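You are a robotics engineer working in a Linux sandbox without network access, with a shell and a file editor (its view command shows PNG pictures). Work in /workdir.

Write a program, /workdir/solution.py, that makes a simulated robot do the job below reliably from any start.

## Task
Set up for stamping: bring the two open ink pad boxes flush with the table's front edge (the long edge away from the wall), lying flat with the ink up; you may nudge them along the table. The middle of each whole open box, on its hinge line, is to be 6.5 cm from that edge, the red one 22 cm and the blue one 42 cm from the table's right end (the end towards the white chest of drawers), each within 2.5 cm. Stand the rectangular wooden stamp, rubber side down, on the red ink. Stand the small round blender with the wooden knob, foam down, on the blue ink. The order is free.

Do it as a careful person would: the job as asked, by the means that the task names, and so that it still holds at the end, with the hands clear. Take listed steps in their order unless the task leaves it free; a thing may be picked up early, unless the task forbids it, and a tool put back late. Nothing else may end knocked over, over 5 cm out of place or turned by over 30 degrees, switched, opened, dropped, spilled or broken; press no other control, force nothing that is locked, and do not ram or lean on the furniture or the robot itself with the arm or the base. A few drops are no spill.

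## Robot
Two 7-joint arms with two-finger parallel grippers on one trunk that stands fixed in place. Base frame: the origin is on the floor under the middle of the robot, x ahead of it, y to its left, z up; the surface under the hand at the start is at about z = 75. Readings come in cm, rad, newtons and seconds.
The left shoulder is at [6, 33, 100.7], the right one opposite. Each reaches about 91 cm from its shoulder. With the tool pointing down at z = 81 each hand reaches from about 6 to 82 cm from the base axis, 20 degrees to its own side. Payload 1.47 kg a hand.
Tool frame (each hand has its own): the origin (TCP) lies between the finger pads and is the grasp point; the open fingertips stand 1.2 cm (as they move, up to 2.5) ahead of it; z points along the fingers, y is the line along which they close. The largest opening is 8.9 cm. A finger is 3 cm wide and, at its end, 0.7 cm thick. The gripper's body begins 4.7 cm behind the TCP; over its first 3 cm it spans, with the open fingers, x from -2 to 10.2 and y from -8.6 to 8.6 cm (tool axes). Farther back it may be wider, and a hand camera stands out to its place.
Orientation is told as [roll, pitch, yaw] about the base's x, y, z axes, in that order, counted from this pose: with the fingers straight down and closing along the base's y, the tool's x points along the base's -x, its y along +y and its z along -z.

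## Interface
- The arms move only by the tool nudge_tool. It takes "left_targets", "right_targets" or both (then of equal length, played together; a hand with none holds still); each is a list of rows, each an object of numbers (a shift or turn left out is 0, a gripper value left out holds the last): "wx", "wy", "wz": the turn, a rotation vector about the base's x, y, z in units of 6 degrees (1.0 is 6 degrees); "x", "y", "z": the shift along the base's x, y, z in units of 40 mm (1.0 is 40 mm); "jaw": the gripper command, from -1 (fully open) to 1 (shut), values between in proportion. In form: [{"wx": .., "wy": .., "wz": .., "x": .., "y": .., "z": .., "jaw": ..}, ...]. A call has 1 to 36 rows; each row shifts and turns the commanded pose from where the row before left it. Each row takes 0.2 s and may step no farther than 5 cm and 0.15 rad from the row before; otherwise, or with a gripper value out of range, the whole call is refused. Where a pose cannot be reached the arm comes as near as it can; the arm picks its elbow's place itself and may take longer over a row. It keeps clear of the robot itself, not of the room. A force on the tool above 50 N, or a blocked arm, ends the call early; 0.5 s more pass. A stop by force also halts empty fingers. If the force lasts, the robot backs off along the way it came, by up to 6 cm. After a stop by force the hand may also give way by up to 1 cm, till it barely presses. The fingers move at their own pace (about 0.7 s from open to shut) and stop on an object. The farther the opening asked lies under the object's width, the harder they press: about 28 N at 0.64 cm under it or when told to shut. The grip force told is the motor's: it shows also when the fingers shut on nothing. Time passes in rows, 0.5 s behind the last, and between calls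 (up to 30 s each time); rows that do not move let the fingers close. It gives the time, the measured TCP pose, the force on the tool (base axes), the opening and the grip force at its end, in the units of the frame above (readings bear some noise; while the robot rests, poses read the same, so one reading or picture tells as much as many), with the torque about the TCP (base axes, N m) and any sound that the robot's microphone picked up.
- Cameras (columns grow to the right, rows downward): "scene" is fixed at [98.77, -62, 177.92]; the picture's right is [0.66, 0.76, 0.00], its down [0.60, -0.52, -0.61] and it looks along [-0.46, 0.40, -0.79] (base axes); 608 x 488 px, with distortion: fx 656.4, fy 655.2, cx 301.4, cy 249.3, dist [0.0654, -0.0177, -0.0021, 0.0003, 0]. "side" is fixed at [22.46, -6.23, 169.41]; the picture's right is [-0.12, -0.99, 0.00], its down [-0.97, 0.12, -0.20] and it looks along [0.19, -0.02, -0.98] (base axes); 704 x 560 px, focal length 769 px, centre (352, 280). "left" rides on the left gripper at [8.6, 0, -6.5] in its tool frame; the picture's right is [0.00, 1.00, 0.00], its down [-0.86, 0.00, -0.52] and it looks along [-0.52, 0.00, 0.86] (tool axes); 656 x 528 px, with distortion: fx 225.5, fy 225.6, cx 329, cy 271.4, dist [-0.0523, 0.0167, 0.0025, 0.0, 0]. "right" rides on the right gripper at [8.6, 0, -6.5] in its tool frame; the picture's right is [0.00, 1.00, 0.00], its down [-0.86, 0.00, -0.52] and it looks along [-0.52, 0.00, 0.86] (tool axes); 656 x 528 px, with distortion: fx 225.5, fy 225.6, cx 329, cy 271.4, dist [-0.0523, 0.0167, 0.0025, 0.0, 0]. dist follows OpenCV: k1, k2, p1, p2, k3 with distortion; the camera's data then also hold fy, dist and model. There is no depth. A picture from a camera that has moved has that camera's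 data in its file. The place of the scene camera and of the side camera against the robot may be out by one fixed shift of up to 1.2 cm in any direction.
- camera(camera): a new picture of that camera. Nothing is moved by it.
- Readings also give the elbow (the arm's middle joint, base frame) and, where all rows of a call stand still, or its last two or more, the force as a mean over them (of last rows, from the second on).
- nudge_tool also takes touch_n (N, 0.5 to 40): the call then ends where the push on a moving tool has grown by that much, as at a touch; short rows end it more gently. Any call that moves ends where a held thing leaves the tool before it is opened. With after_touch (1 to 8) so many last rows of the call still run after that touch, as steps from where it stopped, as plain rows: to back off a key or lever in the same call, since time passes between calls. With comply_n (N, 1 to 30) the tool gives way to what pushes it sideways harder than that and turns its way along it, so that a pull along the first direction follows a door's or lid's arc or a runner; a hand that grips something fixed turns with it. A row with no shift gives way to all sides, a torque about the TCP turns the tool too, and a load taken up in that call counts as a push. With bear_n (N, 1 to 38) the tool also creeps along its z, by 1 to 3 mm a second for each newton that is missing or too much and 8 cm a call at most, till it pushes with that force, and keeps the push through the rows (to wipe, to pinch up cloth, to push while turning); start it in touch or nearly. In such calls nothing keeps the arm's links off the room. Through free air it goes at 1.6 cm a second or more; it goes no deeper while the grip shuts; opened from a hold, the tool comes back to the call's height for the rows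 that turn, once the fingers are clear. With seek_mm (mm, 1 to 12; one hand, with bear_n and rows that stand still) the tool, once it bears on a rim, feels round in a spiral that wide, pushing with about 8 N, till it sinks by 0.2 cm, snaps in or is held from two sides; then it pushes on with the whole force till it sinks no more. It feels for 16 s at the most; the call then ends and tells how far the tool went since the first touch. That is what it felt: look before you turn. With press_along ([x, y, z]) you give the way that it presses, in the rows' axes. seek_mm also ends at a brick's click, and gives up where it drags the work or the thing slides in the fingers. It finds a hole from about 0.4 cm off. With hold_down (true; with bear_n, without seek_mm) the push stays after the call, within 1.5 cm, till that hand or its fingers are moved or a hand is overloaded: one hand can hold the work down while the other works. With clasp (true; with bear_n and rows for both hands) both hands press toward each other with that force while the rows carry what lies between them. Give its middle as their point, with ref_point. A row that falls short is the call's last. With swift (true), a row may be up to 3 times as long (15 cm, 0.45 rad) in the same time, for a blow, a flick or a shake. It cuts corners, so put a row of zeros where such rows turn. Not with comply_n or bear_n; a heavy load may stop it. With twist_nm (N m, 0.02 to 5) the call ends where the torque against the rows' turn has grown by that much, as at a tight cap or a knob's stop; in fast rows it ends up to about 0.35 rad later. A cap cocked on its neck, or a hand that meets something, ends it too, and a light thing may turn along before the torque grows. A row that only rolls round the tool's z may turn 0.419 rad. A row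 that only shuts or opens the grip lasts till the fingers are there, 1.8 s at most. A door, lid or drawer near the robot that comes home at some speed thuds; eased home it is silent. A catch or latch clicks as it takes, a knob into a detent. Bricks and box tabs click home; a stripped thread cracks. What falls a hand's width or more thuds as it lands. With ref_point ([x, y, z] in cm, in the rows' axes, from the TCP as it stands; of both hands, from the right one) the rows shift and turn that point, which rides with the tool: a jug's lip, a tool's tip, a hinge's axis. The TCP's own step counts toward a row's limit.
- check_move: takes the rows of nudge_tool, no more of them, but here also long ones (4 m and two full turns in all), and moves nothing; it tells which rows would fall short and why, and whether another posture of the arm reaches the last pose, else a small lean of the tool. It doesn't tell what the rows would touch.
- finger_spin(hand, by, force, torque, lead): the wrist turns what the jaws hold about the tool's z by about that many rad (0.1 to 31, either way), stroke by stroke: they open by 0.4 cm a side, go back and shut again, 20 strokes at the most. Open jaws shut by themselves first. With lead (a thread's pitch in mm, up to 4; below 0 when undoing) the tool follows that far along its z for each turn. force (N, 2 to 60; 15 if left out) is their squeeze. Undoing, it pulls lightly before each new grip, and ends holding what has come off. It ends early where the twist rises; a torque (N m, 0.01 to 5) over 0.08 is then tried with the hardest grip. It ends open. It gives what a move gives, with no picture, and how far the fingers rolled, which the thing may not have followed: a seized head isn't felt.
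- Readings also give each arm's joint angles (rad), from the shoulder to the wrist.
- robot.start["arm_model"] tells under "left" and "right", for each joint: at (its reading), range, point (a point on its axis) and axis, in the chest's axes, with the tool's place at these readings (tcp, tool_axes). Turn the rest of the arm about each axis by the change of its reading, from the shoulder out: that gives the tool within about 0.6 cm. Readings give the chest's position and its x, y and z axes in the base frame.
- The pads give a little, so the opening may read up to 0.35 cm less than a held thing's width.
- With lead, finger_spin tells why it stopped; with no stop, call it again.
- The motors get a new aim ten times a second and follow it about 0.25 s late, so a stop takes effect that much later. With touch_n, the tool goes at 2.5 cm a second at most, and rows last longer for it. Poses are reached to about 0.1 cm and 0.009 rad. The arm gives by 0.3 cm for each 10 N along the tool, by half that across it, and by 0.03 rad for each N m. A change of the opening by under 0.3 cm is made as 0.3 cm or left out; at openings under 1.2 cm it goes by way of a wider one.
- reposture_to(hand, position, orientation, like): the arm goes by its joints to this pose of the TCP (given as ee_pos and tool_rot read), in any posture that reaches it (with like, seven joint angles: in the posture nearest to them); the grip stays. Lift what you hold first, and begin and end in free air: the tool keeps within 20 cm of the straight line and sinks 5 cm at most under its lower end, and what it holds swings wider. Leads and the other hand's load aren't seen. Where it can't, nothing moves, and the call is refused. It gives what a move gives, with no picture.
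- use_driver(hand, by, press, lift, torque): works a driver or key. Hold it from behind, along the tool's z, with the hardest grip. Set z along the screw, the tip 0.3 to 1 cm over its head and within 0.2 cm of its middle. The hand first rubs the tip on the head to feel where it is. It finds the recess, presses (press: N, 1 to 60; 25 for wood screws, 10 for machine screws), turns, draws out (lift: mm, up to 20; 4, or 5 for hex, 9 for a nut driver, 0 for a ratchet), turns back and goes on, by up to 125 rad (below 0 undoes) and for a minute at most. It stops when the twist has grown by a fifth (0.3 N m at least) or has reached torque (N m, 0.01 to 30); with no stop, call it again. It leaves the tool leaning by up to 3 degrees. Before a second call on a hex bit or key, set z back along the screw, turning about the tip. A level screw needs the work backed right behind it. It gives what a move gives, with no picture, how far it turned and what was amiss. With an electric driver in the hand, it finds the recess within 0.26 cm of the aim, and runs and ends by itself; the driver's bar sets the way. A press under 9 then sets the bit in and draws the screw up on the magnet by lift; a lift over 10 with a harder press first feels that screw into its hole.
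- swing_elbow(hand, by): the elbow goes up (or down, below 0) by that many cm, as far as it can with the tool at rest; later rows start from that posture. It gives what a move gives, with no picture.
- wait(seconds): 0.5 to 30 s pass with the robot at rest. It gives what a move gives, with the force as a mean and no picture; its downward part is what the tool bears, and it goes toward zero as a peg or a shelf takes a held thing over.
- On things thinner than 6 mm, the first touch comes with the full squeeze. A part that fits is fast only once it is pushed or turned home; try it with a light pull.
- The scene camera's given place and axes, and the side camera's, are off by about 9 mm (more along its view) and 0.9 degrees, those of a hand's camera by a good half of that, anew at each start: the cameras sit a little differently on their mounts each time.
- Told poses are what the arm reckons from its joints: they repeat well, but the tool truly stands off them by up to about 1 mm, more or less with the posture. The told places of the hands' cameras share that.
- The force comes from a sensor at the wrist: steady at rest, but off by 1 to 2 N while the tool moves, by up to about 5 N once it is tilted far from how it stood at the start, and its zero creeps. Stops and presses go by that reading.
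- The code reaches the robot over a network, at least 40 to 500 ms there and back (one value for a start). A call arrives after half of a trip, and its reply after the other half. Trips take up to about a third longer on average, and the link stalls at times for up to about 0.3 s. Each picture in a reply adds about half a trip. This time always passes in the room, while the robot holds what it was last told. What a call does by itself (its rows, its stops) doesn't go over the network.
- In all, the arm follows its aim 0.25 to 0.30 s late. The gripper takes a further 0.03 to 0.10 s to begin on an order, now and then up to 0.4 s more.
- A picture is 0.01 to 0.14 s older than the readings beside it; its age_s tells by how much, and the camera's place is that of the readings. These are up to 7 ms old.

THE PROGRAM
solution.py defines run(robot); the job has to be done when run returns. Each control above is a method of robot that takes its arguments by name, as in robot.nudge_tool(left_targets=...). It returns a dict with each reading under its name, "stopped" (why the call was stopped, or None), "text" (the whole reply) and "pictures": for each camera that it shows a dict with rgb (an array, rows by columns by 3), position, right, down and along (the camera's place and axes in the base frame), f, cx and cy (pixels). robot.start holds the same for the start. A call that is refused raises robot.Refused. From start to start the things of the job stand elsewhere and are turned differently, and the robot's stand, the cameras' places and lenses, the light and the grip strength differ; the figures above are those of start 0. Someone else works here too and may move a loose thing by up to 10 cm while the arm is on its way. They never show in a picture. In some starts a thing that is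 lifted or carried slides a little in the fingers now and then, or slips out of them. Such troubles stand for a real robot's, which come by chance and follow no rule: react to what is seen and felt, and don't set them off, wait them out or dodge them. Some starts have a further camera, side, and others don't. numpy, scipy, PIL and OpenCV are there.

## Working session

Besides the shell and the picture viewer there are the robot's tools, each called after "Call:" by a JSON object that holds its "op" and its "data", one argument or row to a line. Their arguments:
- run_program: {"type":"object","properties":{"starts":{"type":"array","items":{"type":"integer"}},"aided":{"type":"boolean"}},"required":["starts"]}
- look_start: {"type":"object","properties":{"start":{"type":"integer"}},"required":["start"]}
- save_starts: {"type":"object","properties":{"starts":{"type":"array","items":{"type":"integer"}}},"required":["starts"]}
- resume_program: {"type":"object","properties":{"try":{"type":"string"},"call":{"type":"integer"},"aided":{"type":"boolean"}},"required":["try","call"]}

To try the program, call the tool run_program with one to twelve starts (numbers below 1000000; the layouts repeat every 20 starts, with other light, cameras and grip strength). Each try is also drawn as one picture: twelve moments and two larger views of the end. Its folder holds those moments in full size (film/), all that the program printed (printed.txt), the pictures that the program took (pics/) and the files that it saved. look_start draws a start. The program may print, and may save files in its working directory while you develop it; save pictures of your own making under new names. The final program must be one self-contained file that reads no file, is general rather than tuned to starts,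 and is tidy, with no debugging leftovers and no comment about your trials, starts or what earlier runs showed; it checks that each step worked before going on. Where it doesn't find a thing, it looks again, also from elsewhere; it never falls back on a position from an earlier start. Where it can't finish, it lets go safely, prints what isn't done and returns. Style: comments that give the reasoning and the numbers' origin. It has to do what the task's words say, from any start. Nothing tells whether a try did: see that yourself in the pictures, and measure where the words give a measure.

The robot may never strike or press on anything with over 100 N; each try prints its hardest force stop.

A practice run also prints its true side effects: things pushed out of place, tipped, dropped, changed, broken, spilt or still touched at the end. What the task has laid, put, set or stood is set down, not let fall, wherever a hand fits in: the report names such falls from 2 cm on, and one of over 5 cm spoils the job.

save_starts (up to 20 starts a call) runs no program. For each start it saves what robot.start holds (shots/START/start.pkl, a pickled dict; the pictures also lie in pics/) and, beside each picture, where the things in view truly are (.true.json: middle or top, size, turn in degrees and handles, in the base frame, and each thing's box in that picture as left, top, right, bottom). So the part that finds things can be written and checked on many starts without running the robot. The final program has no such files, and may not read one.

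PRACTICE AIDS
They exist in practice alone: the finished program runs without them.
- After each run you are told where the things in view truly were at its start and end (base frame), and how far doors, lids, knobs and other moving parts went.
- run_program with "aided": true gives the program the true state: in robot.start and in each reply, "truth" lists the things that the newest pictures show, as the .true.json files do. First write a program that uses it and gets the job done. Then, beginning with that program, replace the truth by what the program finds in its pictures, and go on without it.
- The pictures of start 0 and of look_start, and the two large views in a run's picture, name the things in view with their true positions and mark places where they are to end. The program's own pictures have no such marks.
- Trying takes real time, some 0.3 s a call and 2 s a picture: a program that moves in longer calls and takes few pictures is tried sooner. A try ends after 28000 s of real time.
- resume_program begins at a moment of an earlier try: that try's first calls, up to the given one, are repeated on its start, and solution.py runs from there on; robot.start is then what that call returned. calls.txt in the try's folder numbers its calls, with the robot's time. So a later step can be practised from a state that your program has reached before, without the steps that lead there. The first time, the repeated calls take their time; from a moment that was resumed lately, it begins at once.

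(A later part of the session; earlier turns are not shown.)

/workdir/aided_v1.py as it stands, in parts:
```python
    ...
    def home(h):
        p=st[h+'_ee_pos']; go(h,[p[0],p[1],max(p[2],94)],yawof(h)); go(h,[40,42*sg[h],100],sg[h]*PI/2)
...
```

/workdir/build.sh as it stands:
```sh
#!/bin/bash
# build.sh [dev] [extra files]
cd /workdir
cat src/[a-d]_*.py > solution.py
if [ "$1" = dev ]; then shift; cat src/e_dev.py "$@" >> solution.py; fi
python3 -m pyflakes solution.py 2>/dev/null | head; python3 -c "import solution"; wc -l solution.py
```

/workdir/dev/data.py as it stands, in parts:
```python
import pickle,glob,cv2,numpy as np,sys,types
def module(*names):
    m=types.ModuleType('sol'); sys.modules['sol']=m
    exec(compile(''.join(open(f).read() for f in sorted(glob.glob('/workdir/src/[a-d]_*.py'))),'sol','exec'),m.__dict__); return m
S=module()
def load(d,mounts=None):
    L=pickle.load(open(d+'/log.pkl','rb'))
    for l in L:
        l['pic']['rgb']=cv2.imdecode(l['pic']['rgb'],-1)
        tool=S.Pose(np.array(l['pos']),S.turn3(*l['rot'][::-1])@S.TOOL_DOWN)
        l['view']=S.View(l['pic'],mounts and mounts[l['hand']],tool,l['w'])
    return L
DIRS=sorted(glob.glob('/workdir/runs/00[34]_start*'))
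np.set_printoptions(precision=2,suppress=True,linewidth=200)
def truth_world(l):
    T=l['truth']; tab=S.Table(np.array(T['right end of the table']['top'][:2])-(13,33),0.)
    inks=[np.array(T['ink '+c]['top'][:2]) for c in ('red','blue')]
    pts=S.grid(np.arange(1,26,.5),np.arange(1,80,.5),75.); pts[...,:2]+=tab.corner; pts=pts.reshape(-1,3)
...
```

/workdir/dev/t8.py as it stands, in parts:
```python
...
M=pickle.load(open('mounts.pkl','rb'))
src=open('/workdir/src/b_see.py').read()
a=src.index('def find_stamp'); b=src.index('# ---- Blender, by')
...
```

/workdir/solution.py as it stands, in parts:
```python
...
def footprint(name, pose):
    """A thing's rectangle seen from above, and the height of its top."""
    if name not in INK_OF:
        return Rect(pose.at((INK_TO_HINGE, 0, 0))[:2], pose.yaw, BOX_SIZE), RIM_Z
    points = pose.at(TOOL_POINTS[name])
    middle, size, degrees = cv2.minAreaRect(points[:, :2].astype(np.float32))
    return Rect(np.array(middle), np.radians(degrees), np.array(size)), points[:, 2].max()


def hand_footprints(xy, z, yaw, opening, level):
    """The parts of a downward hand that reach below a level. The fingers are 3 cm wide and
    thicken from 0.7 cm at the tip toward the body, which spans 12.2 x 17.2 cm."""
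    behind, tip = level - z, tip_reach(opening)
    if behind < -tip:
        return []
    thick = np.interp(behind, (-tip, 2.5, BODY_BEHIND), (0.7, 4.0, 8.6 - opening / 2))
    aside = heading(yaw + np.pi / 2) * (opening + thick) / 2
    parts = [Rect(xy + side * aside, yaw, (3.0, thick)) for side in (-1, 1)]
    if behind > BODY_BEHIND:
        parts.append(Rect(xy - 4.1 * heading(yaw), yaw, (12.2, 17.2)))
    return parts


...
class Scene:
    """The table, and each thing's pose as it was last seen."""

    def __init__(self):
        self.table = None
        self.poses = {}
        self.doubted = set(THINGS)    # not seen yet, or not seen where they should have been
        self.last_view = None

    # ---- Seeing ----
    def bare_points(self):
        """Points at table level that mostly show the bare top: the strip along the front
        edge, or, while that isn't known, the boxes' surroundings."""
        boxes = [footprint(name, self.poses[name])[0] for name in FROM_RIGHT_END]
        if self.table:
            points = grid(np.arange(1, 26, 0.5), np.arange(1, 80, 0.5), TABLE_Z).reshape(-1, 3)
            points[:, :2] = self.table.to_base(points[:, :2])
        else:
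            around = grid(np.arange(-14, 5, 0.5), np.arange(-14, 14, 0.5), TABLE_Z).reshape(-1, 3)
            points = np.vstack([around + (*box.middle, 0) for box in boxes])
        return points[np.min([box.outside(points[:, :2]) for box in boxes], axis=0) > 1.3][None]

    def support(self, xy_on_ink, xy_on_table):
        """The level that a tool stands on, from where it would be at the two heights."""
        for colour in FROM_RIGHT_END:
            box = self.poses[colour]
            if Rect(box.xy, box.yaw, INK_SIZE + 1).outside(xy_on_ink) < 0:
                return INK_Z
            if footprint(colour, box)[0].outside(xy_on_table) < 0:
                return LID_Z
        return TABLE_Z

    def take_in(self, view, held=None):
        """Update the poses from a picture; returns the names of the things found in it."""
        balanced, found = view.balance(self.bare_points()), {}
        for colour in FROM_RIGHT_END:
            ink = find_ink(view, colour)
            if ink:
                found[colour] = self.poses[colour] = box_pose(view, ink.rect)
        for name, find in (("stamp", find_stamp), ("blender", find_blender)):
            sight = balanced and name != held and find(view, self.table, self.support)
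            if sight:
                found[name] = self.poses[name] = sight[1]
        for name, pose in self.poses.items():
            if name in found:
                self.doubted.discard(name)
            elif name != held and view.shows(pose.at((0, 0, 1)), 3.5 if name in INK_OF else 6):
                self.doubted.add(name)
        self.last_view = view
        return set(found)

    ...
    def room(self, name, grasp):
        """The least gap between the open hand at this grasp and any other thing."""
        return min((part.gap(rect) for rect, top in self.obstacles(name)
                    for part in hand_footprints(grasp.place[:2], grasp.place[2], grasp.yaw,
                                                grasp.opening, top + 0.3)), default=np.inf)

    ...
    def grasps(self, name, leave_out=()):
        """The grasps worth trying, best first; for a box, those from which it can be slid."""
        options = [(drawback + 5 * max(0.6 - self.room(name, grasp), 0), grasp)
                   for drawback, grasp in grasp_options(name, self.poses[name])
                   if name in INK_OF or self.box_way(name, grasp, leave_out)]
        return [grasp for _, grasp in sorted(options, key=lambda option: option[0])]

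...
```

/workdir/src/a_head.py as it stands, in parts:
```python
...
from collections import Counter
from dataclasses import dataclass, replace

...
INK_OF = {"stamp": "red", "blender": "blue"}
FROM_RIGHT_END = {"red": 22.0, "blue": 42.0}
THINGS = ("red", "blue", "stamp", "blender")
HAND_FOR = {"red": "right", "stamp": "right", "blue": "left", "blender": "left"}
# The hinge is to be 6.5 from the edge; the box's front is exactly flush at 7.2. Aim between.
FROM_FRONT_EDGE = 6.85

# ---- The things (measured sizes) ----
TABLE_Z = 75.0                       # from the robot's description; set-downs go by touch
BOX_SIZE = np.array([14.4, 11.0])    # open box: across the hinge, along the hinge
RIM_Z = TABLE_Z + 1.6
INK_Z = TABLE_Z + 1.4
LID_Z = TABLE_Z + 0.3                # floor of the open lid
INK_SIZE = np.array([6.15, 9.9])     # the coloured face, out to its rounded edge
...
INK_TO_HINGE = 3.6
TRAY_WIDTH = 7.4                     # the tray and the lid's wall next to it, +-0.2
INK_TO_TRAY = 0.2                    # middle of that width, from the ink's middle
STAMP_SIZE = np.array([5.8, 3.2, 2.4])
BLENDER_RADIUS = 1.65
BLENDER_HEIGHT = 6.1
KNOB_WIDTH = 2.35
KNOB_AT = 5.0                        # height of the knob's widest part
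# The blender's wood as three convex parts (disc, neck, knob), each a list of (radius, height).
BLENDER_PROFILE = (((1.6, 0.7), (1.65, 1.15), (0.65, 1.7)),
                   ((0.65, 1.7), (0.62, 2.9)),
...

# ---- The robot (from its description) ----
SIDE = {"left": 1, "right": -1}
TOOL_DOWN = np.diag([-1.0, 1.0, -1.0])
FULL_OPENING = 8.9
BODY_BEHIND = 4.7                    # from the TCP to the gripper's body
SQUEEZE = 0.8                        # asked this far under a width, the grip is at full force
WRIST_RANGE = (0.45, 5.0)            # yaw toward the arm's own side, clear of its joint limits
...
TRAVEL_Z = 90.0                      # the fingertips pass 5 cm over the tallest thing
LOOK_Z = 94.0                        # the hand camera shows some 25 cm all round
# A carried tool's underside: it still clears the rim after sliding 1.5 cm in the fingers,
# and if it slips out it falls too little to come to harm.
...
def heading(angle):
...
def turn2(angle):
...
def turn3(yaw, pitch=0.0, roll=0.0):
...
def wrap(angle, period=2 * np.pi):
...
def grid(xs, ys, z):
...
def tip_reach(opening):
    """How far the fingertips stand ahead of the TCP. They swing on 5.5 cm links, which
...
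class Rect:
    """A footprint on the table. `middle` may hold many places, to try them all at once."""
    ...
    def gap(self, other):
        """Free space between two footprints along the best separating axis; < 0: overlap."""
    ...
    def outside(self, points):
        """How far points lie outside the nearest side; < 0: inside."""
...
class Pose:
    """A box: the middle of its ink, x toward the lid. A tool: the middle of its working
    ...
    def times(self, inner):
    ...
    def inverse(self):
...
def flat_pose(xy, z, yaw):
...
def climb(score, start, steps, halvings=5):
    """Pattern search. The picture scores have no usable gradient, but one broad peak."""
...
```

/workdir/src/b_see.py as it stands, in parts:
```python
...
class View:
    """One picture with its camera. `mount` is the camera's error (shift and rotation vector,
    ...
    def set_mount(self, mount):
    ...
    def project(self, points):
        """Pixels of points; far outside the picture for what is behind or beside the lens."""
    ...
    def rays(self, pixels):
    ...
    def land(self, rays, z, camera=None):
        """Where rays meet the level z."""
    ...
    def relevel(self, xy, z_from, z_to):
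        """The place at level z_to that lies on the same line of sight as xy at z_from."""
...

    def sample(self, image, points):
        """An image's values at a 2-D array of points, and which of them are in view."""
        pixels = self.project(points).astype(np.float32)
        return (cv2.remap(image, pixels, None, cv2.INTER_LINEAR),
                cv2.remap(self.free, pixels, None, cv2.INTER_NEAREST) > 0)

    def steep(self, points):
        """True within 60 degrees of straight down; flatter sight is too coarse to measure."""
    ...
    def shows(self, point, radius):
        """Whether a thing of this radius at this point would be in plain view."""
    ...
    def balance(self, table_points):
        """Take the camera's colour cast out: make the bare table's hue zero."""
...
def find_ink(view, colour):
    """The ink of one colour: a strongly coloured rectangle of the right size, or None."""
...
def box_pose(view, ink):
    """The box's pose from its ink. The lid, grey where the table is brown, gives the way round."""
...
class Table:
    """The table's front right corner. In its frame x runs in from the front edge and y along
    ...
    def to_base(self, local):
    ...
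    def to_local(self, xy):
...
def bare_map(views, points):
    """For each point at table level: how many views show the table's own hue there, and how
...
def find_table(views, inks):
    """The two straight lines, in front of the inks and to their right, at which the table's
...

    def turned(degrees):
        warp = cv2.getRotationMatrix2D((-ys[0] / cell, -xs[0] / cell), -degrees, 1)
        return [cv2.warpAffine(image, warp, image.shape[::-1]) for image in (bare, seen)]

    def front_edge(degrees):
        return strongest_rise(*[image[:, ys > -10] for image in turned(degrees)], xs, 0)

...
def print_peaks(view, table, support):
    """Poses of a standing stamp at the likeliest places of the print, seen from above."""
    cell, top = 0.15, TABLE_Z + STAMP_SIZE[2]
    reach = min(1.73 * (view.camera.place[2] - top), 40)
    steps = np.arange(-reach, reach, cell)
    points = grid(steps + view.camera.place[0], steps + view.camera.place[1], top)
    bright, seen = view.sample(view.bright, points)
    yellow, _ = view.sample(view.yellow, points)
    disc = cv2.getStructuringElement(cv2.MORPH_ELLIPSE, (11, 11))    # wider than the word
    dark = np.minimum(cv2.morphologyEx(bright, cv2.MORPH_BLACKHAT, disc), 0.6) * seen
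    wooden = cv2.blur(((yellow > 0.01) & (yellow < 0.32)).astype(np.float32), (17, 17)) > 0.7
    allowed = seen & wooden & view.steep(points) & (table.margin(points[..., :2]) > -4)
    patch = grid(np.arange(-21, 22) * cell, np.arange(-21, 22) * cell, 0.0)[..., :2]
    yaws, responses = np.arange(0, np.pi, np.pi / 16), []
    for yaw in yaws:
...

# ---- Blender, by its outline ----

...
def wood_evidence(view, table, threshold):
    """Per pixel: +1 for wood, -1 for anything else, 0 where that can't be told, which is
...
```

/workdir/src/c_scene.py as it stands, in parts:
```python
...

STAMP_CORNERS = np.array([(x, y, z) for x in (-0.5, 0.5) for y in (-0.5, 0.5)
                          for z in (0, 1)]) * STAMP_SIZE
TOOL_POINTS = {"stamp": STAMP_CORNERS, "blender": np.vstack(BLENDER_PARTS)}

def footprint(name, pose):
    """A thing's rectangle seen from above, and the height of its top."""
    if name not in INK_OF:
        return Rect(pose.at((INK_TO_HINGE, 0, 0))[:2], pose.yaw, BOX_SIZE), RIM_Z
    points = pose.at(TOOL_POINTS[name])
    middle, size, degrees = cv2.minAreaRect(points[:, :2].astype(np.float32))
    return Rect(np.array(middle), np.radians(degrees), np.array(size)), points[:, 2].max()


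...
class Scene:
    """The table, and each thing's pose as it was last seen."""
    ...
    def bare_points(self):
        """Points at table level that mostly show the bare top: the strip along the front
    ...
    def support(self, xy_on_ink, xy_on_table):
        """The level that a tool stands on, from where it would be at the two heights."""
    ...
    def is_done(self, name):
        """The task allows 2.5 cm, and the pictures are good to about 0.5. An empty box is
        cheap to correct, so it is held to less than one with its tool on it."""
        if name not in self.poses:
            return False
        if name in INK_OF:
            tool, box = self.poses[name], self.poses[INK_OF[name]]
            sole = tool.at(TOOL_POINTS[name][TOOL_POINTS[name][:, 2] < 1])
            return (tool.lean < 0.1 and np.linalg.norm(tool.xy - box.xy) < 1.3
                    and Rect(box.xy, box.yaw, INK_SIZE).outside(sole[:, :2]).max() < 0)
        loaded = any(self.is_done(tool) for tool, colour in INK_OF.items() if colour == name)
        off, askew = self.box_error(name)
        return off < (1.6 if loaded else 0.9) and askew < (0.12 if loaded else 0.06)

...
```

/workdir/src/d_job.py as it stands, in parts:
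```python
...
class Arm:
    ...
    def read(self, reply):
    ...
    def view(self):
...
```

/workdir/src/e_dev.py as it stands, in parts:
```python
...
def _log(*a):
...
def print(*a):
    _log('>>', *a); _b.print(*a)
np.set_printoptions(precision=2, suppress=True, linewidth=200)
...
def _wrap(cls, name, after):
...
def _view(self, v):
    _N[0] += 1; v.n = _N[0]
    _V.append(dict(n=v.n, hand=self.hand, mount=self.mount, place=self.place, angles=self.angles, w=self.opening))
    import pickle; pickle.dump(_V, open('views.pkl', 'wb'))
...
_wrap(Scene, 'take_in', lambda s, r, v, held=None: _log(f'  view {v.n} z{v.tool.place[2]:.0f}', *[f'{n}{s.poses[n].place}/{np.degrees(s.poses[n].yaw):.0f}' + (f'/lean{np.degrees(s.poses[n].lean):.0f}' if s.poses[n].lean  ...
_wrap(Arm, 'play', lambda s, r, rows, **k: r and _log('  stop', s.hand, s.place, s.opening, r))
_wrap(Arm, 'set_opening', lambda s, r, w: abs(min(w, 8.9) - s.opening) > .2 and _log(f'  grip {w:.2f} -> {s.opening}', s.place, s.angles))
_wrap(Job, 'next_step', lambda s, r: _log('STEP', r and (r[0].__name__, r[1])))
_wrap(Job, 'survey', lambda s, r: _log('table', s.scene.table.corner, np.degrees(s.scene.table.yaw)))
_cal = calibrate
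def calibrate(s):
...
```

```bash
cd /workdir/dev; cat > tip.py <<'EOF'
from data import *
NAME={'stamp':'wooden block stamp','blender':'foam ink blender'}
def cases(pat='/workdir/runs/*_start*/tipped.pkl'):
    for f in sorted(glob.glob(pat)):
        for d in pickle.load(open(f,'rb')):
            sc=S.Scene(); sc.table=S.Table(*d['table'])
            for c,(xy,yaw) in d['boxes'].items(): sc.poses[c]=S.flat_pose(xy,S.INK_Z,yaw)
            vs=[]
            for v in d['views']:
                v['pic']['rgb']=cv2.imdecode(v['pic']['rgb'],-1)
                w=S.View(v['pic'],v['mount'],S.Pose(v['place'],S.turn3(*v['angles'])@S.TOOL_DOWN),v['w']); w.balance(sc.bare_points()); vs.append(w)
            yield f.split('/')[-2][-7:],d['tool'],sc,vs,d['truth'][NAME[d['tool']]]
def crop(v,c,img=None,r=48,s=130):
    u=v.project(np.array(c)[None])[0]; img=v.rgb if img is None else img
    return cv2.warpAffine(img,np.array([[s/2/r,0,s/2-u[0]*s/2/r],[0,s/2/r,s/2-u[1]*s/2/r]]),(s,s),flags=cv2.INTER_CUBIC)
if __name__=='__main__':
    rows={'stamp':[],'blender':[]}
    for tag,tool,sc,vs,t in cases():
        rows[tool].append(np.hstack([crop(v,t['centre'],s=150,r=56) for v in vs]))
    im=np.hstack([np.vstack(rows['stamp'][:7]),np.vstack(rows['blender'][:7])])
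    cv2.imwrite('../v/m.png',im[...,::-1])
EOF
python3 tip.py
```

```text
(no output)
```

View /workdir/v/m.png

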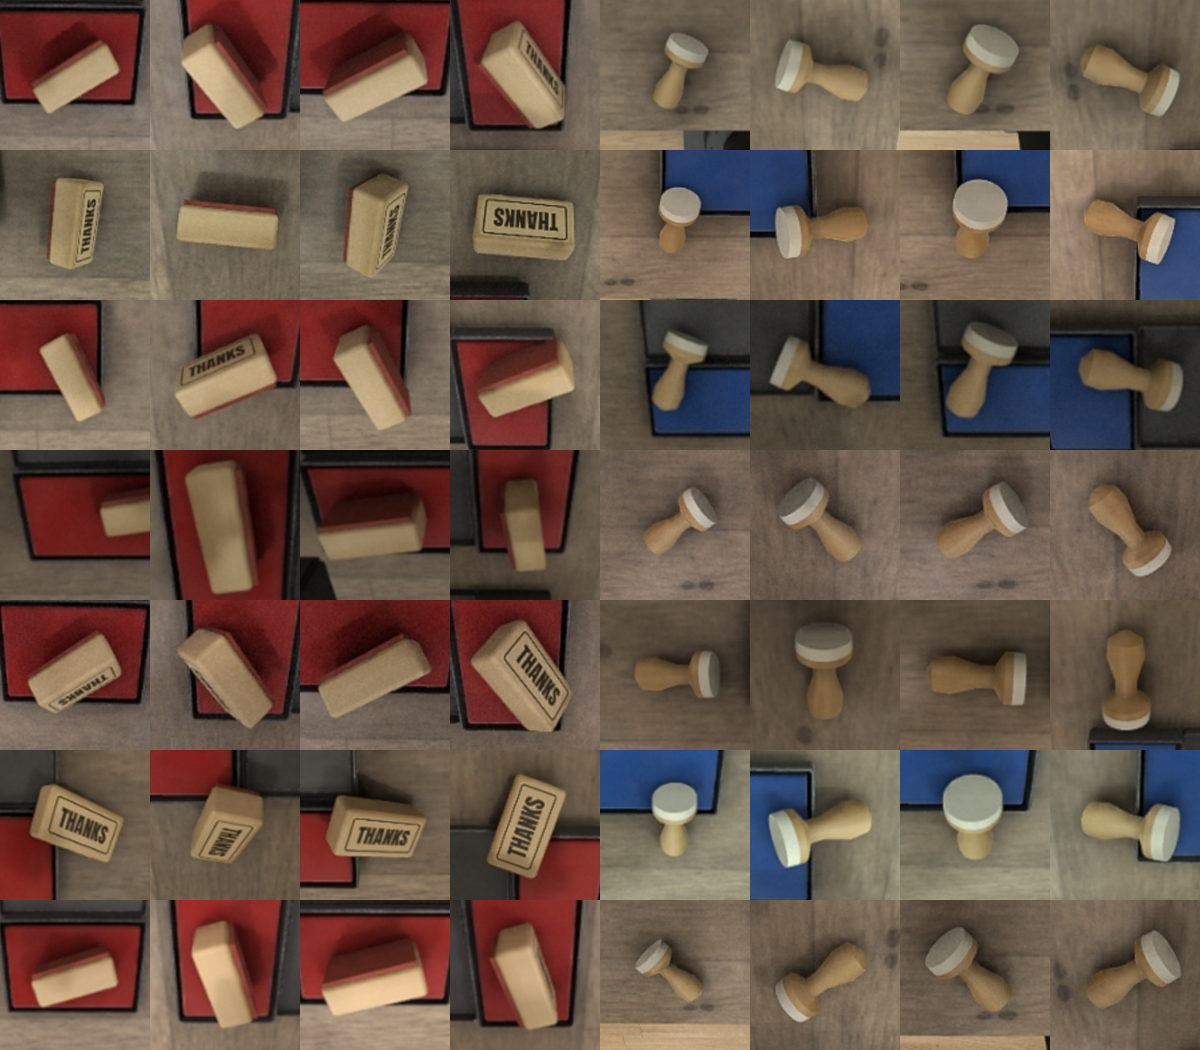

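```bash
cd /workdir/dev; cat > t9.py <<'EOF'
from tip import *
rows=[]
for tag,tool,sc,vs,t in cases():
    if tool!='stamp': continue
    r=[]
    for v in vs[1:]:
        e=S.wood_evidence(v,sc.table,0.065)
        rub=np.clip((v.redness-.1)/.5,0,1)
        im=np.stack([rub*255,(e+1)*127,(e+1)*60],-1).astype(np.uint8)
        r+=[crop(v,t['centre'],im,s=130,r=60),crop(v,t['centre'],np.clip((v.yellow+.1)/.4*255,0,255).astype(np.uint8)[...,None].repeat(3,2),s=130,r=60)]
    rows.append(np.hstack(r))
cv2.imwrite('../v/m.png',np.vstack(rows)[...,::-1])
EOF
python3 t9.py
```

```text
(no output)
```

View /workdir/v/m.png

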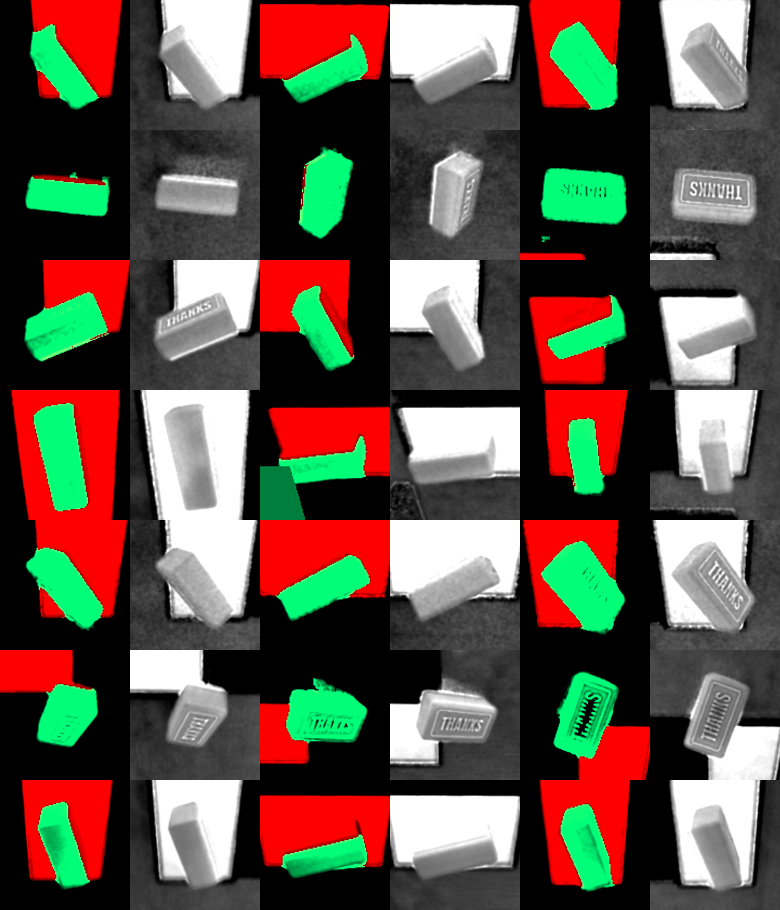

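```bash
cd /workdir; python3 - <<'EOF'
s=open('src/b_see.py').read()
a=s.index('# ---- Blender, by its outline ----')
s=s[:a]+'''# ---- Tools, by the outline of their wood ----

def block(length, width, bottom, top):
    return np.array([(x * length / 2, y * width / 2, z)
                     for x in (-1, 1) for y in (-1, 1) for z in (bottom, top)])


def turned(*profile):
    """Points on a round part, from its (radius, height) pairs."""
    return np.array([(*(radius * heading(angle)), height) for radius, height in profile
                     for angle in np.arange(16) * np.pi / 8])


@dataclass
class Shape:
    sole: np.ndarray     # the rubber or the foam
    wood: list           # convex parts
    hue: float           # half of what its wood is yellower than the table

    @property
    def points(self):
        return np.vstack([self.sole, *self.wood])

    @property
    def middle(self):
        return np.array([0, 0, self.points[:, 2].max() / 2])


SHAPES = {
    "stamp": Shape(block(5.4, 2.8, 0, 0.35), [block(5.7, 3.1, 0.35, 2.35)], 0.06),
    "blender": Shape(turned((1.6, 0), (1.6, 0.7)),
                     [turned((1.6, 0.7), (1.65, 1.15), (0.65, 1.7)),                 # disc
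                      turned((0.65, 1.7), (0.62, 2.9)),                              # neck
                      turned((0.62, 2.9), (1.2, KNOB_AT), (1.1, 5.75), (0.2, 6.1))], 0.115)}
KRAFT_HUE = 0.39     # the kraft tag is at 0.45, the tools' wood at 0.1 to 0.35


def wood_evidence(view, table, threshold):
    """Per pixel: +1 for wood, -1 for anything else, 0 where that can't be told, which is
    behind the gripper and where the wooden floor lies behind."""
    core = (view.yellow > threshold) & (view.redness < 0.27) & (view.smooth[..., 0] > 25)
    core = cv2.morphologyEx(core.astype(np.uint8), cv2.MORPH_OPEN, np.ones((3, 3)))
    # The outline lies half way between the wood's hue and its background's; against the
    # blue ink that is far below the threshold.
    half_way = np.minimum(threshold, threshold + cv2.erode(view.yellow, np.ones((7, 7))) / 2 + 0.03)
    evidence = np.clip((view.yellow - half_way) / 0.04, -1, 1)
    evidence[(cv2.dilate(core, np.ones((5, 5))) == 0) | (view.redness > 0.35)] = -1
    height, width = core.shape
    pixels = np.stack(np.meshgrid(np.arange(0, width, 2), np.arange(0, height, 2)), axis=-1) + 0.5
    margin = table.margin(view.land(view.rays(pixels), TABLE_Z)).reshape(pixels.shape[:2])
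    on_table = cv2.resize(margin.astype(np.float32), (width, height)) > 0.4
    evidence[(evidence > 0) & ~on_table] = 0
    return evidence * view.free


def wood_spots(view, evidence, z):
    """Places at level z that show a patch of wood of a tool's size, with little around it."""
    cell = 0.4
    points = view.map(z, cell)
    wood, _ = view.sample(((evidence > 0) & (view.yellow < KRAFT_HUE)).astype(np.float32), points)
    # A tool gives about 0.35; the ribbon is too thin for that, and the tags are too large.
    near, far = (cv2.GaussianBlur(wood, (0, 0), radius / cell) for radius in (1.2, 3.5))
    response = (near - 1.7 * far) * view.steep(points)
    peaks = (response > 0.17) & (response == cv2.dilate(response, np.ones((15, 15))))
    return points[peaks][np.argsort(-response[peaks])][:6, :2]


class Outline:
    """Compares a tool's outline with the wood in a window of the picture around a point."""
    SIZE = 180       # pixels; enlarged, so that the fit is finer than the picture's own
    RADIUS = 6.5     # cm; holds either tool however it lies

    def __init__(self, view, evidence, shape, point):
        self.view, self.shape, self.points = view, shape, shape.points
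        self.ends = np.cumsum([len(part) for part in (shape.sole, *shape.wood)])[:-1]
        self.middle = view.project(point[None])[0]
        depth = max((point - view.camera.place) @ view.camera.axes[:, 2], 1)
        self.zoom = self.SIZE / 2 / min(view.matrix[0, 0] * self.RADIUS / depth, 160)
        self.per_cm = self.zoom * view.matrix[0, 0] / depth
        warp = np.column_stack([np.eye(2) * self.zoom, self.SIZE / 2 - self.zoom * self.middle])
        self.evidence, self.yellow = (cv2.warpAffine(image, warp, (self.SIZE, self.SIZE))
                                      for image in (evidence, view.yellow))

    def draw(self, pose):
        mask = np.zeros((self.SIZE, self.SIZE), np.uint8)
        pixels = (self.view.project(pose.at(self.points)) - self.middle) * self.zoom + self.SIZE / 2
        sole, *wood = np.split((np.clip(pixels, -999, 999) * 16).astype(np.int32), self.ends)
        for part in wood:
            cv2.fillConvexPoly(mask, cv2.convexHull(part), 1, cv2.LINE_8, 4)
        if pose.inverse().at(self.view.camera.place)[2] < 0:    # the sole hides the wood
            cv2.fillConvexPoly(mask, cv2.convexHull(sole), 0, cv2.LINE_8, 4)
        return mask

    def gain(self, pose):
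        """Wood covered less other things covered, in cm^2."""
        mask = self.draw(pose)
        return cv2.mean(self.evidence, mask)[0] * cv2.countNonZero(mask) / self.per_cm ** 2

    def match(self, pose):
        """1 if the outline is full of wood and there is none around it."""
        mask = self.draw(pose)
        away = cv2.distanceTransform(1 - mask, cv2.DIST_L2, 3) / self.per_cm
        inside, around = self.evidence[mask > 0], self.evidence[(away > 0.2) & (away < 0.9)]
        if len(inside) < 50 or np.abs(inside).mean() < 0.55:
            return 0.0
        if np.median(self.yellow[mask > 0]) > KRAFT_HUE:
            return 0.0
        covered, spilt = np.maximum(inside, 0).sum(), np.maximum(around, 0).sum()
        return float(covered / (np.abs(inside).sum() + spilt))


def find_blender(view, table, support):
    """The blender standing on its foam, as (match, pose), or None."""
    shape, found = SHAPES["blender"], []
    evidence = wood_evidence(view, table, shape.hue)
    for spot in wood_spots(view, evidence, TABLE_Z + 3):
        z = support(view.relevel(spot, TABLE_Z + 3, INK_Z + 3), spot)
        xy = view.relevel(spot, TABLE_Z + 3, z + 3)
        outline = Outline(view, evidence, shape, np.append(xy, z + 3))
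        xy, _ = climb(lambda p: outline.gain(flat_pose(p, z, 0)), xy, (0.6, 0.6))
        pose = flat_pose(xy, z, 0)
        found.append((outline.match(pose), pose))
    # The blender gives over 0.85; the stamp on its side can come to 0.75.
    return max((item for item in found if item[0] > 0.79), key=lambda item: item[0], default=None)


def shifted(shape, pose, shift, spin):
    """A tool's pose after a shift, and a turn (rotation vector) about its middle."""
    axes = Rotation.from_rotvec(spin).as_matrix() @ pose.axes
    return Pose(pose.at(shape.middle) + shift - axes @ shape.middle, axes)


def fit_tool(views, table, tool, point):
    """A tool near a point, lying in any way, from pictures of several sides: (match, pose)."""
    shape = SHAPES[tool]
    outlines = [Outline(view, wood_evidence(view, table, shape.hue), shape, point) for view in views]

    def gain(pose):
        return sum(outline.gain(pose) for outline in outlines)

    def refine(pose, steps, halvings):
        def at(p):
            return shifted(shape, pose, p[:3], p[3:] if len(p) == 6 else np.zeros(3))
        return at(climb(lambda p: gain(at(p)), np.zeros(len(steps)), steps, halvings)[0])

    # Standing, leaning, on its side, upside down and on its end; each in eight directions.
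    tilts = ((0, 0), (0, 0.9), (0, np.pi / 2), (0, np.pi), (np.pi / 2, 0))
    starts = [turn3(yaw, *tilt) for tilt in tilts for yaw in np.arange(8) * np.pi / 4]
    poses = [refine(Pose(point - axes @ shape.middle, axes), (0.8,) * 3, 1) for axes in starts]
    for keep, size in ((8, 1.0), (2, 0.5)):
        poses = [refine(pose, np.repeat((0.5, 0.25), 3) * size, 4)
                 for pose in sorted(poses, key=gain)[-keep:]]
    pose = max(poses, key=gain)
    return float(np.median([outline.match(pose) for outline in outlines])), pose


def follow_tool(view, table, tool, pose):
    """A fallen tool where it was last seen, give or take a little: (match, pose), or None."""
    shape = SHAPES[tool]
    outline = Outline(view, wood_evidence(view, table, shape.hue), shape, pose.at(shape.middle))

    def at(p):
        return shifted(shape, pose, (p[0], p[1], 0), (0, 0, p[2]))

    pose = at(climb(lambda p: outline.gain(at(p)), np.zeros(3), (0.3, 0.3, 0.06), 3)[0])
    match = outline.match(pose)
    return (match, pose) if match > 0.7 else None

'''
s=s.replace('''    def sample(self, image, points):''','''    def map(self, z, cell):
        """A grid at level z over all that the camera sees steeply."""
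        reach = min(1.73 * (self.camera.place[2] - z), 40)
        steps = np.arange(-reach, reach, cell)
        return grid(steps + self.camera.place[0], steps + self.camera.place[1], z)

    def sample(self, image, points):''')
s=s.replace('''    reach = min(1.73 * (view.camera.place[2] - top), 40)
    steps = np.arange(-reach, reach, cell)
    points = grid(steps + view.camera.place[0], steps + view.camera.place[1], top)
''','''    points = view.map(top, cell)
''')
s=s.replace("    def turned(degrees):","    def squared(degrees):").replace("in turned(degrees)","in squared(degrees)")
open('src/b_see.py','w').write(s)
s=open('src/a_head.py').read()
a=s.index("# The blender's wood as three"); b=s.index("\n# ---- The robot")
s=s[:a]+s[b:]
s=s.replace("BLENDER_RADIUS = 1.65\n","")
open('src/a_head.py','w').write(s)
s=open('src/c_scene.py').read()
a=s.index("STAMP_CORNERS ="); b=s.index("def footprint")
s=s[:a]+s[b:].replace("TOOL_POINTS[name][TOOL_POINTS[name][:, 2] < 1]","SHAPES[name].sole").replace("TOOL_POINTS[name]","SHAPES[name].points")
open('src/c_scene.py','w').write(s)
EOF
cd dev; cat > t10.py <<'EOF'
from tip import *
import time
for tag,tool,sc,vs,t in cases():
    c=np.array(t['centre']); sh=S.SHAPES[tool]; v=vs[2] if tag=='start48' else vs[0]
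    sp=S.wood_spots(v,S.wood_evidence(v,sc.table,sh.hue),77.)
    d=np.linalg.norm(sp-c[:2],axis=1); t0=time.time()
    q,p=S.fit_tool(vs[1:],sc.table,tool,np.append(sp[d.argmin()],77.)); dt=time.time()-t0
    other='stamp' if tool=='blender' else 'blender'
    q2,_=S.fit_tool(vs[1:],sc.table,other,np.append(sp[d.argmin()],77.))
    fo=[S.follow_tool(v,sc.table,tool,p) for v in vs]
    up=[(r[0],np.linalg.norm(r[1].xy-c[:2])) for v in vs for f in(S.find_stamp,S.find_blender) for r in [f(v,sc.table,sc.support)] if r and np.linalg.norm(r[1].xy-c[:2])<5]
    print(tag,tool,len(sp),'d%.1f'%d.min(),'q %.2f other %.2f'%(q,q2),p.at(sh.middle)-c,'lean %.0f/%d'%(np.degrees(p.lean),t['tilt']),'%.1fs'%dt,np.array([f[0] if f else 0 for f in fo]),np.array(up).ravel())
EOF
python3 t10.py
```

```text
start42 stamp 2 d1.2 q 0.98 other 0.64 [0.04 0.08 0.08] lean 82/84 0.4s [0.99 0.99 0.98 0.98] []
start43 stamp 1 d0.3 q 0.99 other 0.79 [0.22 0.12 0.11] lean 56/56 0.5s [1.   0.97 0.99 1.  ] [0.84 1.34 0.86 0.73]
start43 blender 1 d0.8 q 0.98 other 0.64 [-0.   -0.   -0.01] lean 100/96 0.5s [0.98 0.99 0.99 0.99] []
start45 stamp 2 d1.5 q 0.98 other 0.53 [-0.   -0.08  0.2 ] lean 87/89 0.5s [0.99 0.98 0.98 0.98] []
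start45 blender 2 d1.1 q 0.98 other 0.51 [-0.01  0.    0.13] lean 118/115 0.7s [0.95 0.99 0.91 0.99] []
start46 stamp 1 d5.4 q 0.97 other 0.72 [0.08 0.05 0.21] lean 87/90 0.7s [1.   0.98 0.98 0.98] [0.84 1.67]
start46 blender 2 d1.2 q 0.97 other 0.63 [0.12 0.01 0.13] lean 85/82 0.6s [0.95 0.98 0.97 0.97] []
start48 stamp 1 d0.9 q 0.98 other 0.77 [0.05 0.09 0.19] lean 55/56 0.4s [0.98 0.99 0.98 0.98] []
start48 blender 1 d0.7 q 0.96 other 0.71 [ 0.03  0.   -0.01] lean 100/96 0.7s [0.98 0.98 0.98 0.98] []
start49 stamp 1 d0.4 q 0.95 other 0.64 [-0.   -0.05  0.01] lean 26/24 0.4s [1.   1.   0.95 0.89] [0.81 0.61 0.75 1.07 0.82 0.2 ]
start49 blender 1 d0.7 q 0.98 other 0.81 [0.1  0.08 0.11] lean 99/96 0.6s [0.98 0.98 0.97 0.98] [0.86 1.23]
start52 stamp 1 d0.9 q 0.95 other 0.34 [0.06 0.09 0.05] lean 88/90 0.5s [0.98 0.98 0.96 0.98] []
start52 blender 3 d1.2 q 0.62 other 0.58 [-1.24 -0.    1.25] lean 171/115 0.6s [0.   0.   0.71 0.  ] []
start53 blender 2 d0.6 q 0.97 other 0.63 [0.05 0.03 0.11] lean 99/96 0.6s [0.97 0.99 0.98 0.97] []
```

```bash
cd /workdir; python3 - <<'EOF'
s=open('src/b_see.py').read()
s=s.replace('''    def refine(pose, steps, halvings):
        def at(p):
            return shifted(shape, pose, p[:3], p[3:] if len(p) == 6 else np.zeros(3))
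        return at(climb(lambda p: gain(at(p)), np.zeros(len(steps)), steps, halvings)[0])
''','''    def refine(pose, size, halvings):
        best, _ = climb(lambda p: gain(shifted(shape, pose, p[:3], p[3:])),
                        np.zeros(6), np.repeat((size, size / 3), 3), halvings)
        return shifted(shape, pose, best[:3], best[3:])
''')
s=s.replace('''    poses = [refine(Pose(point - axes @ shape.middle, axes), (0.8,) * 3, 1) for axes in starts]
    for keep, size in ((8, 1.0), (2, 0.5)):
        poses = [refine(pose, np.repeat((0.5, 0.25), 3) * size, 4)
                 for pose in sorted(poses, key=gain)[-keep:]]
    pose = max(poses, key=gain)
''','''    poses = [refine(Pose(point - axes @ shape.middle, axes), 0.9, 2) for axes in starts]
    pose = max((refine(pose, 0.45, 4) for pose in sorted(poses, key=gain)[-6:]), key=gain)
''')
s=s.replace("return (match, pose) if match > 0.7 else None","return (match, pose) if match > 0.75 else None")
open('src/b_see.py','w').write(s)
s=open('src/a_head.py').read()
a=s.index("# A carried tool's underside"); b=s.index("\n\n# =====")
s=s[:a]+'''# A carried tool's underside. A blender that falls a few cm can topple and roll off the
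# table, so it is kept low, and only at a box rises, far enough to allow for sliding.
CARRY_Z = TABLE_Z + 1.0
OVER_RIM_Z = RIM_Z + 1.5
'''+s[b:]
s=s.replace('''KNOB_AT = 5.0                        # height of the knob's widest part
''','''KNOB_AT = 5.0                        # height of the knob's widest part
UPRIGHT = 0.15                       # a tool that leans less than this stands
''')
open('src/a_head.py','w').write(s)
EOF
cat > src/c_scene.py <<'EOF'

# ======================================================================================
# Footprints and grasps
# ======================================================================================

def footprint(name, pose):
    """A thing's rectangle seen from above, and the height of its top."""
    if name in BOXES:
        return Rect(pose.at((INK_TO_HINGE, 0, 0))[:2], pose.yaw, BOX_SIZE), RIM_Z
    points = pose.at(SHAPES[name].points)
    middle, size, degrees = cv2.minAreaRect(points[:, :2].astype(np.float32))
    return Rect(np.array(middle), np.radians(degrees), np.array(size)), points[:, 2].max()


def solid_parts(name, pose):
    """Like footprint, but a box is its tray and its lid's three walls: a finger fits between."""
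    if name not in BOXES:
        return [footprint(name, pose)]
    parts = (((0.2, 0), (7.6, 11)), ((10.5, 0), (0.6, 11)),
             ((7.2, 5.2), (7.2, 0.6)), ((7.2, -5.2), (7.2, 0.6)))
    return [(Rect(pose.at((*middle, 0))[:2], pose.yaw, size), RIM_Z) for middle, size in parts]


def hand_footprints(xy, z, yaw, opening, level):
    """The parts of a downward hand that reach below a level. The fingers are 3 cm wide and
    thicken from 0.7 cm at the tip toward the body, which spans 12.2 x 17.2 cm."""
    behind, tip = level - z, tip_reach(opening)
    if behind < -tip:
        return []
    thick = np.interp(behind, (-tip, 2.5, BODY_BEHIND), (0.7, 4.0, 8.6 - opening / 2))
    aside = heading(yaw + np.pi / 2) * (opening + thick) / 2
    parts = [Rect(xy + side * aside, yaw, (3.0, thick)) for side in (-1, 1)]
    if behind > BODY_BEHIND:
        parts.append(Rect(xy - 4.1 * heading(yaw), yaw, (12.2, 17.2)))
    return parts


@dataclass
class Grasp:
    place: np.ndarray       # of the TCP
    yaw: float              # the fingers close across this direction; the camera is behind it
    width: float            # between the fingers when they hold
    opening: float          # on the way in and out
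    drawback: float = 0.0   # 0 for the grasp that suits the thing best
    righting: float = 0.0   # the hand's pitch that stands a fallen tool up


def wrist_yaws(hand, yaw, period):
    """All yaws, whole periods apart from this one, that the wrist can take."""
    yaws = wrap(yaw, period) + period * np.arange(-20, 21)
    return yaws[(SIDE[hand] * yaws >= WRIST_RANGE[0]) & (SIDE[hand] * yaws <= WRIST_RANGE[1])]


def pinches(tool, xy, tips_z, yaws, width):
    """Grasps of a tool. They are deep, so that it can slide a little and still be held;
    close beside a box the fingers open less, or stay above the rim."""
    deep, wide = tips_z + tip_reach(width), min(width + 2.6, FULL_OPENING)
    ways = [(0.0, deep, wide), (0.5, deep, width + 1.3)]
    if tool == "stamp":    # the round knob would be squeezed out of so shallow a grip
        ways.append((1.5, max(deep, RIM_Z + 0.35 + tip_reach(wide)), wide))
    return [Grasp(np.append(xy, z), yaw, width, opening, drawback)
            for drawback, z, opening in ways for yaw in yaws]


def fallen_grasps(tool, pose):
    """Grasps of a tool that lies or leans. The fingers close along the line about which it
    fell. The hand can pitch far only with its camera going up, so a grasp can right the
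    tool if the camera is on the side of its top; any other can only move and turn it."""
    hand, top = HAND_FOR[tool], pose.axes[:, 2]
    if tool == "stamp":
        # Its more level axis; 1 cm toward the print keeps the fingers off the table later.
        level = int(abs(pose.axes[2, 1]) < abs(pose.axes[2, 0]) - 0.1)
        yaw = np.arctan2(pose.axes[1, level], pose.axes[0, level]) + np.pi / 2
        middle, width = pose.at(SHAPES[tool].middle), STAMP_SIZE[level]
        depth, shift, most, others = 0.6, 1.0, 1.2, []
    else:
        yaw = np.arctan2(top[1], top[0])
        middle, width = pose.at((0, 0, KNOB_AT)), KNOB_WIDTH
        depth, shift, most = 0.8, 0.0, 1.45
        whole = pose.at(SHAPES[tool].middle)    # lengthwise, if a wall is beside the knob
        length = np.ptp(pose.at(SHAPES[tool].points)[:, :2] @ heading(yaw))
        others = [replace(grasp, drawback=grasp.drawback + 2.5) for grasp in pinches(
            tool, whole[:2], whole[2] - 0.9, wrist_yaws(hand, yaw + np.pi / 2, np.pi), length)]
    grasps = []
    for grasp in pinches(tool, middle[:2], middle[2] - depth, wrist_yaws(hand, yaw, np.pi), width):
        to_camera = np.append(-heading(grasp.yaw), 0)
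        lean = wrap(np.arctan2(top @ to_camera, top[2]) - 0.5) + 0.5    # upside down: positive
        # Let go within 0.3 rad of upright, the blender comes to stand. The stamp does so
        # from 0.6 rad, and from upside down it is worth a first quarter turn.
        if lean > 0.6 and (tool == "stamp" or lean < most + 0.3):
            grasp = replace(grasp, place=grasp.place + shift * to_camera, righting=min(lean, most))
        elif abs(lean) > 0.6:
            grasp.drawback += 2
        grasps.append(grasp)
    return grasps + others


def grasp_options(name, pose):
    hand = HAND_FOR[name]
    if name in BOXES:
        # The back fingertip stays above the lid's floor, but well below its wall's edge.
        place = np.append(pose.at((INK_TO_TRAY, 0, 0))[:2], LID_Z + 0.8 + tip_reach(FULL_OPENING))
        return [Grasp(place, yaw, TRAY_WIDTH, FULL_OPENING)
                for yaw in wrist_yaws(hand, pose.yaw + np.pi / 2, np.pi)]
    if pose.lean > UPRIGHT:
        return fallen_grasps(name, pose)
    if name == "stamp":
        return pinches(name, pose.xy, pose.place[2] + 0.5, wrist_yaws(hand, pose.yaw, np.pi), STAMP_SIZE[1])
    # The fingertips end just above the blender's disc.
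    return pinches(name, pose.xy, pose.place[2] + 2.3, wrist_yaws(hand, 0, np.pi / 4), KNOB_WIDTH)


# ======================================================================================
# What lies where, and where there is room
# ======================================================================================

class Scene:
    """The table, and each thing's pose as it was last seen."""

    def __init__(self):
        self.table = None
        self.poses = {}
        self.doubted = set(THINGS)    # not seen yet, or not seen where they should have been
        self.upset = set()            # tools that may have fallen, which one picture can't tell
        self.last_view = None

    # ---- Seeing ----

    def bare_points(self):
        """Points at table level that mostly show the bare top: the strip along the front
        edge, or, while that isn't known, the boxes' surroundings."""
        boxes = [footprint(colour, self.poses[colour])[0] for colour in BOXES]
        if self.table:
            points = grid(np.arange(1, 26, 0.5), np.arange(1, 80, 0.5), TABLE_Z).reshape(-1, 3)
            points[:, :2] = self.table.to_base(points[:, :2])
        else:
            around = grid(np.arange(-14, 5, 0.5), np.arange(-14, 14, 0.5), TABLE_Z).reshape(-1, 3)
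            points = np.vstack([around + (*box.middle, 0) for box in boxes])
        return points[np.min([box.outside(points[:, :2]) for box in boxes], axis=0) > 1.3][None]

    def support(self, xy_on_ink, xy_on_table):
        """The level that a tool stands on, from where it would be at the two heights."""
        for colour in BOXES:
            box = self.poses[colour]
            if Rect(box.xy, box.yaw, INK_SIZE + 1).outside(xy_on_ink) < 0:
                return INK_Z
            if footprint(colour, box)[0].outside(xy_on_table) < 0:
                return LID_Z
        return TABLE_Z

    def is_fallen(self, tool):
        return tool in self.poses and self.poses[tool].lean > UPRIGHT

    def is_other_tool(self, tool, xy):
        """Whether a patch of wood is explained by the other tool."""
        return any(np.linalg.norm(self.poses[other].at(SHAPES[other].middle)[:2] - xy)
                   < (6 if other in self.upset else 3)
                   for other in TOOLS if other != tool and other in self.poses)

    def find_tool(self, view, tool):
        if self.is_fallen(tool):
            sight = follow_tool(view, self.table, tool, self.poses[tool])
        else:
            sight = (find_stamp if tool == "stamp" else find_blender)(view, self.table, self.support)
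        return sight[1] if sight and not self.is_other_tool(tool, sight[1].xy) else None

    def take_in(self, view, held=None):
        """Update the poses from a picture; returns the names of the things found in it."""
        balanced, found = view.balance(self.bare_points()), set()
        for name in THINGS:
            if name in BOXES:
                ink = find_ink(view, name)
                pose = ink and box_pose(view, ink.rect)
            elif balanced and name != held and name not in self.upset:
                pose = self.find_tool(view, name)
            else:
                continue
            if pose:
                self.poses[name] = pose
                self.doubted.discard(name)
                found.add(name)
            elif name in self.poses and not held:    # a held tool hides part of the picture
                if view.shows(self.poses[name].at((0, 0, 1)), 6 if name in BOXES else 3.5):
                    self.doubted.add(name)
        self.last_view = view
        return found

    def likely_places(self, tool):
        """Where in the last picture a tool may lie: the nearest to its last place first."""
        view = self.last_view
        spots = wood_spots(view, wood_evidence(view, self.table, SHAPES[tool].hue), TABLE_Z + 2)
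        last = self.poses[tool].xy if tool in self.poses else view.camera.xy
        return sorted((spot for spot in spots if not self.is_other_tool(tool, spot)),
                      key=lambda spot: np.linalg.norm(spot - last))

    # ---- Judging ----

    def box_goal(self, colour):
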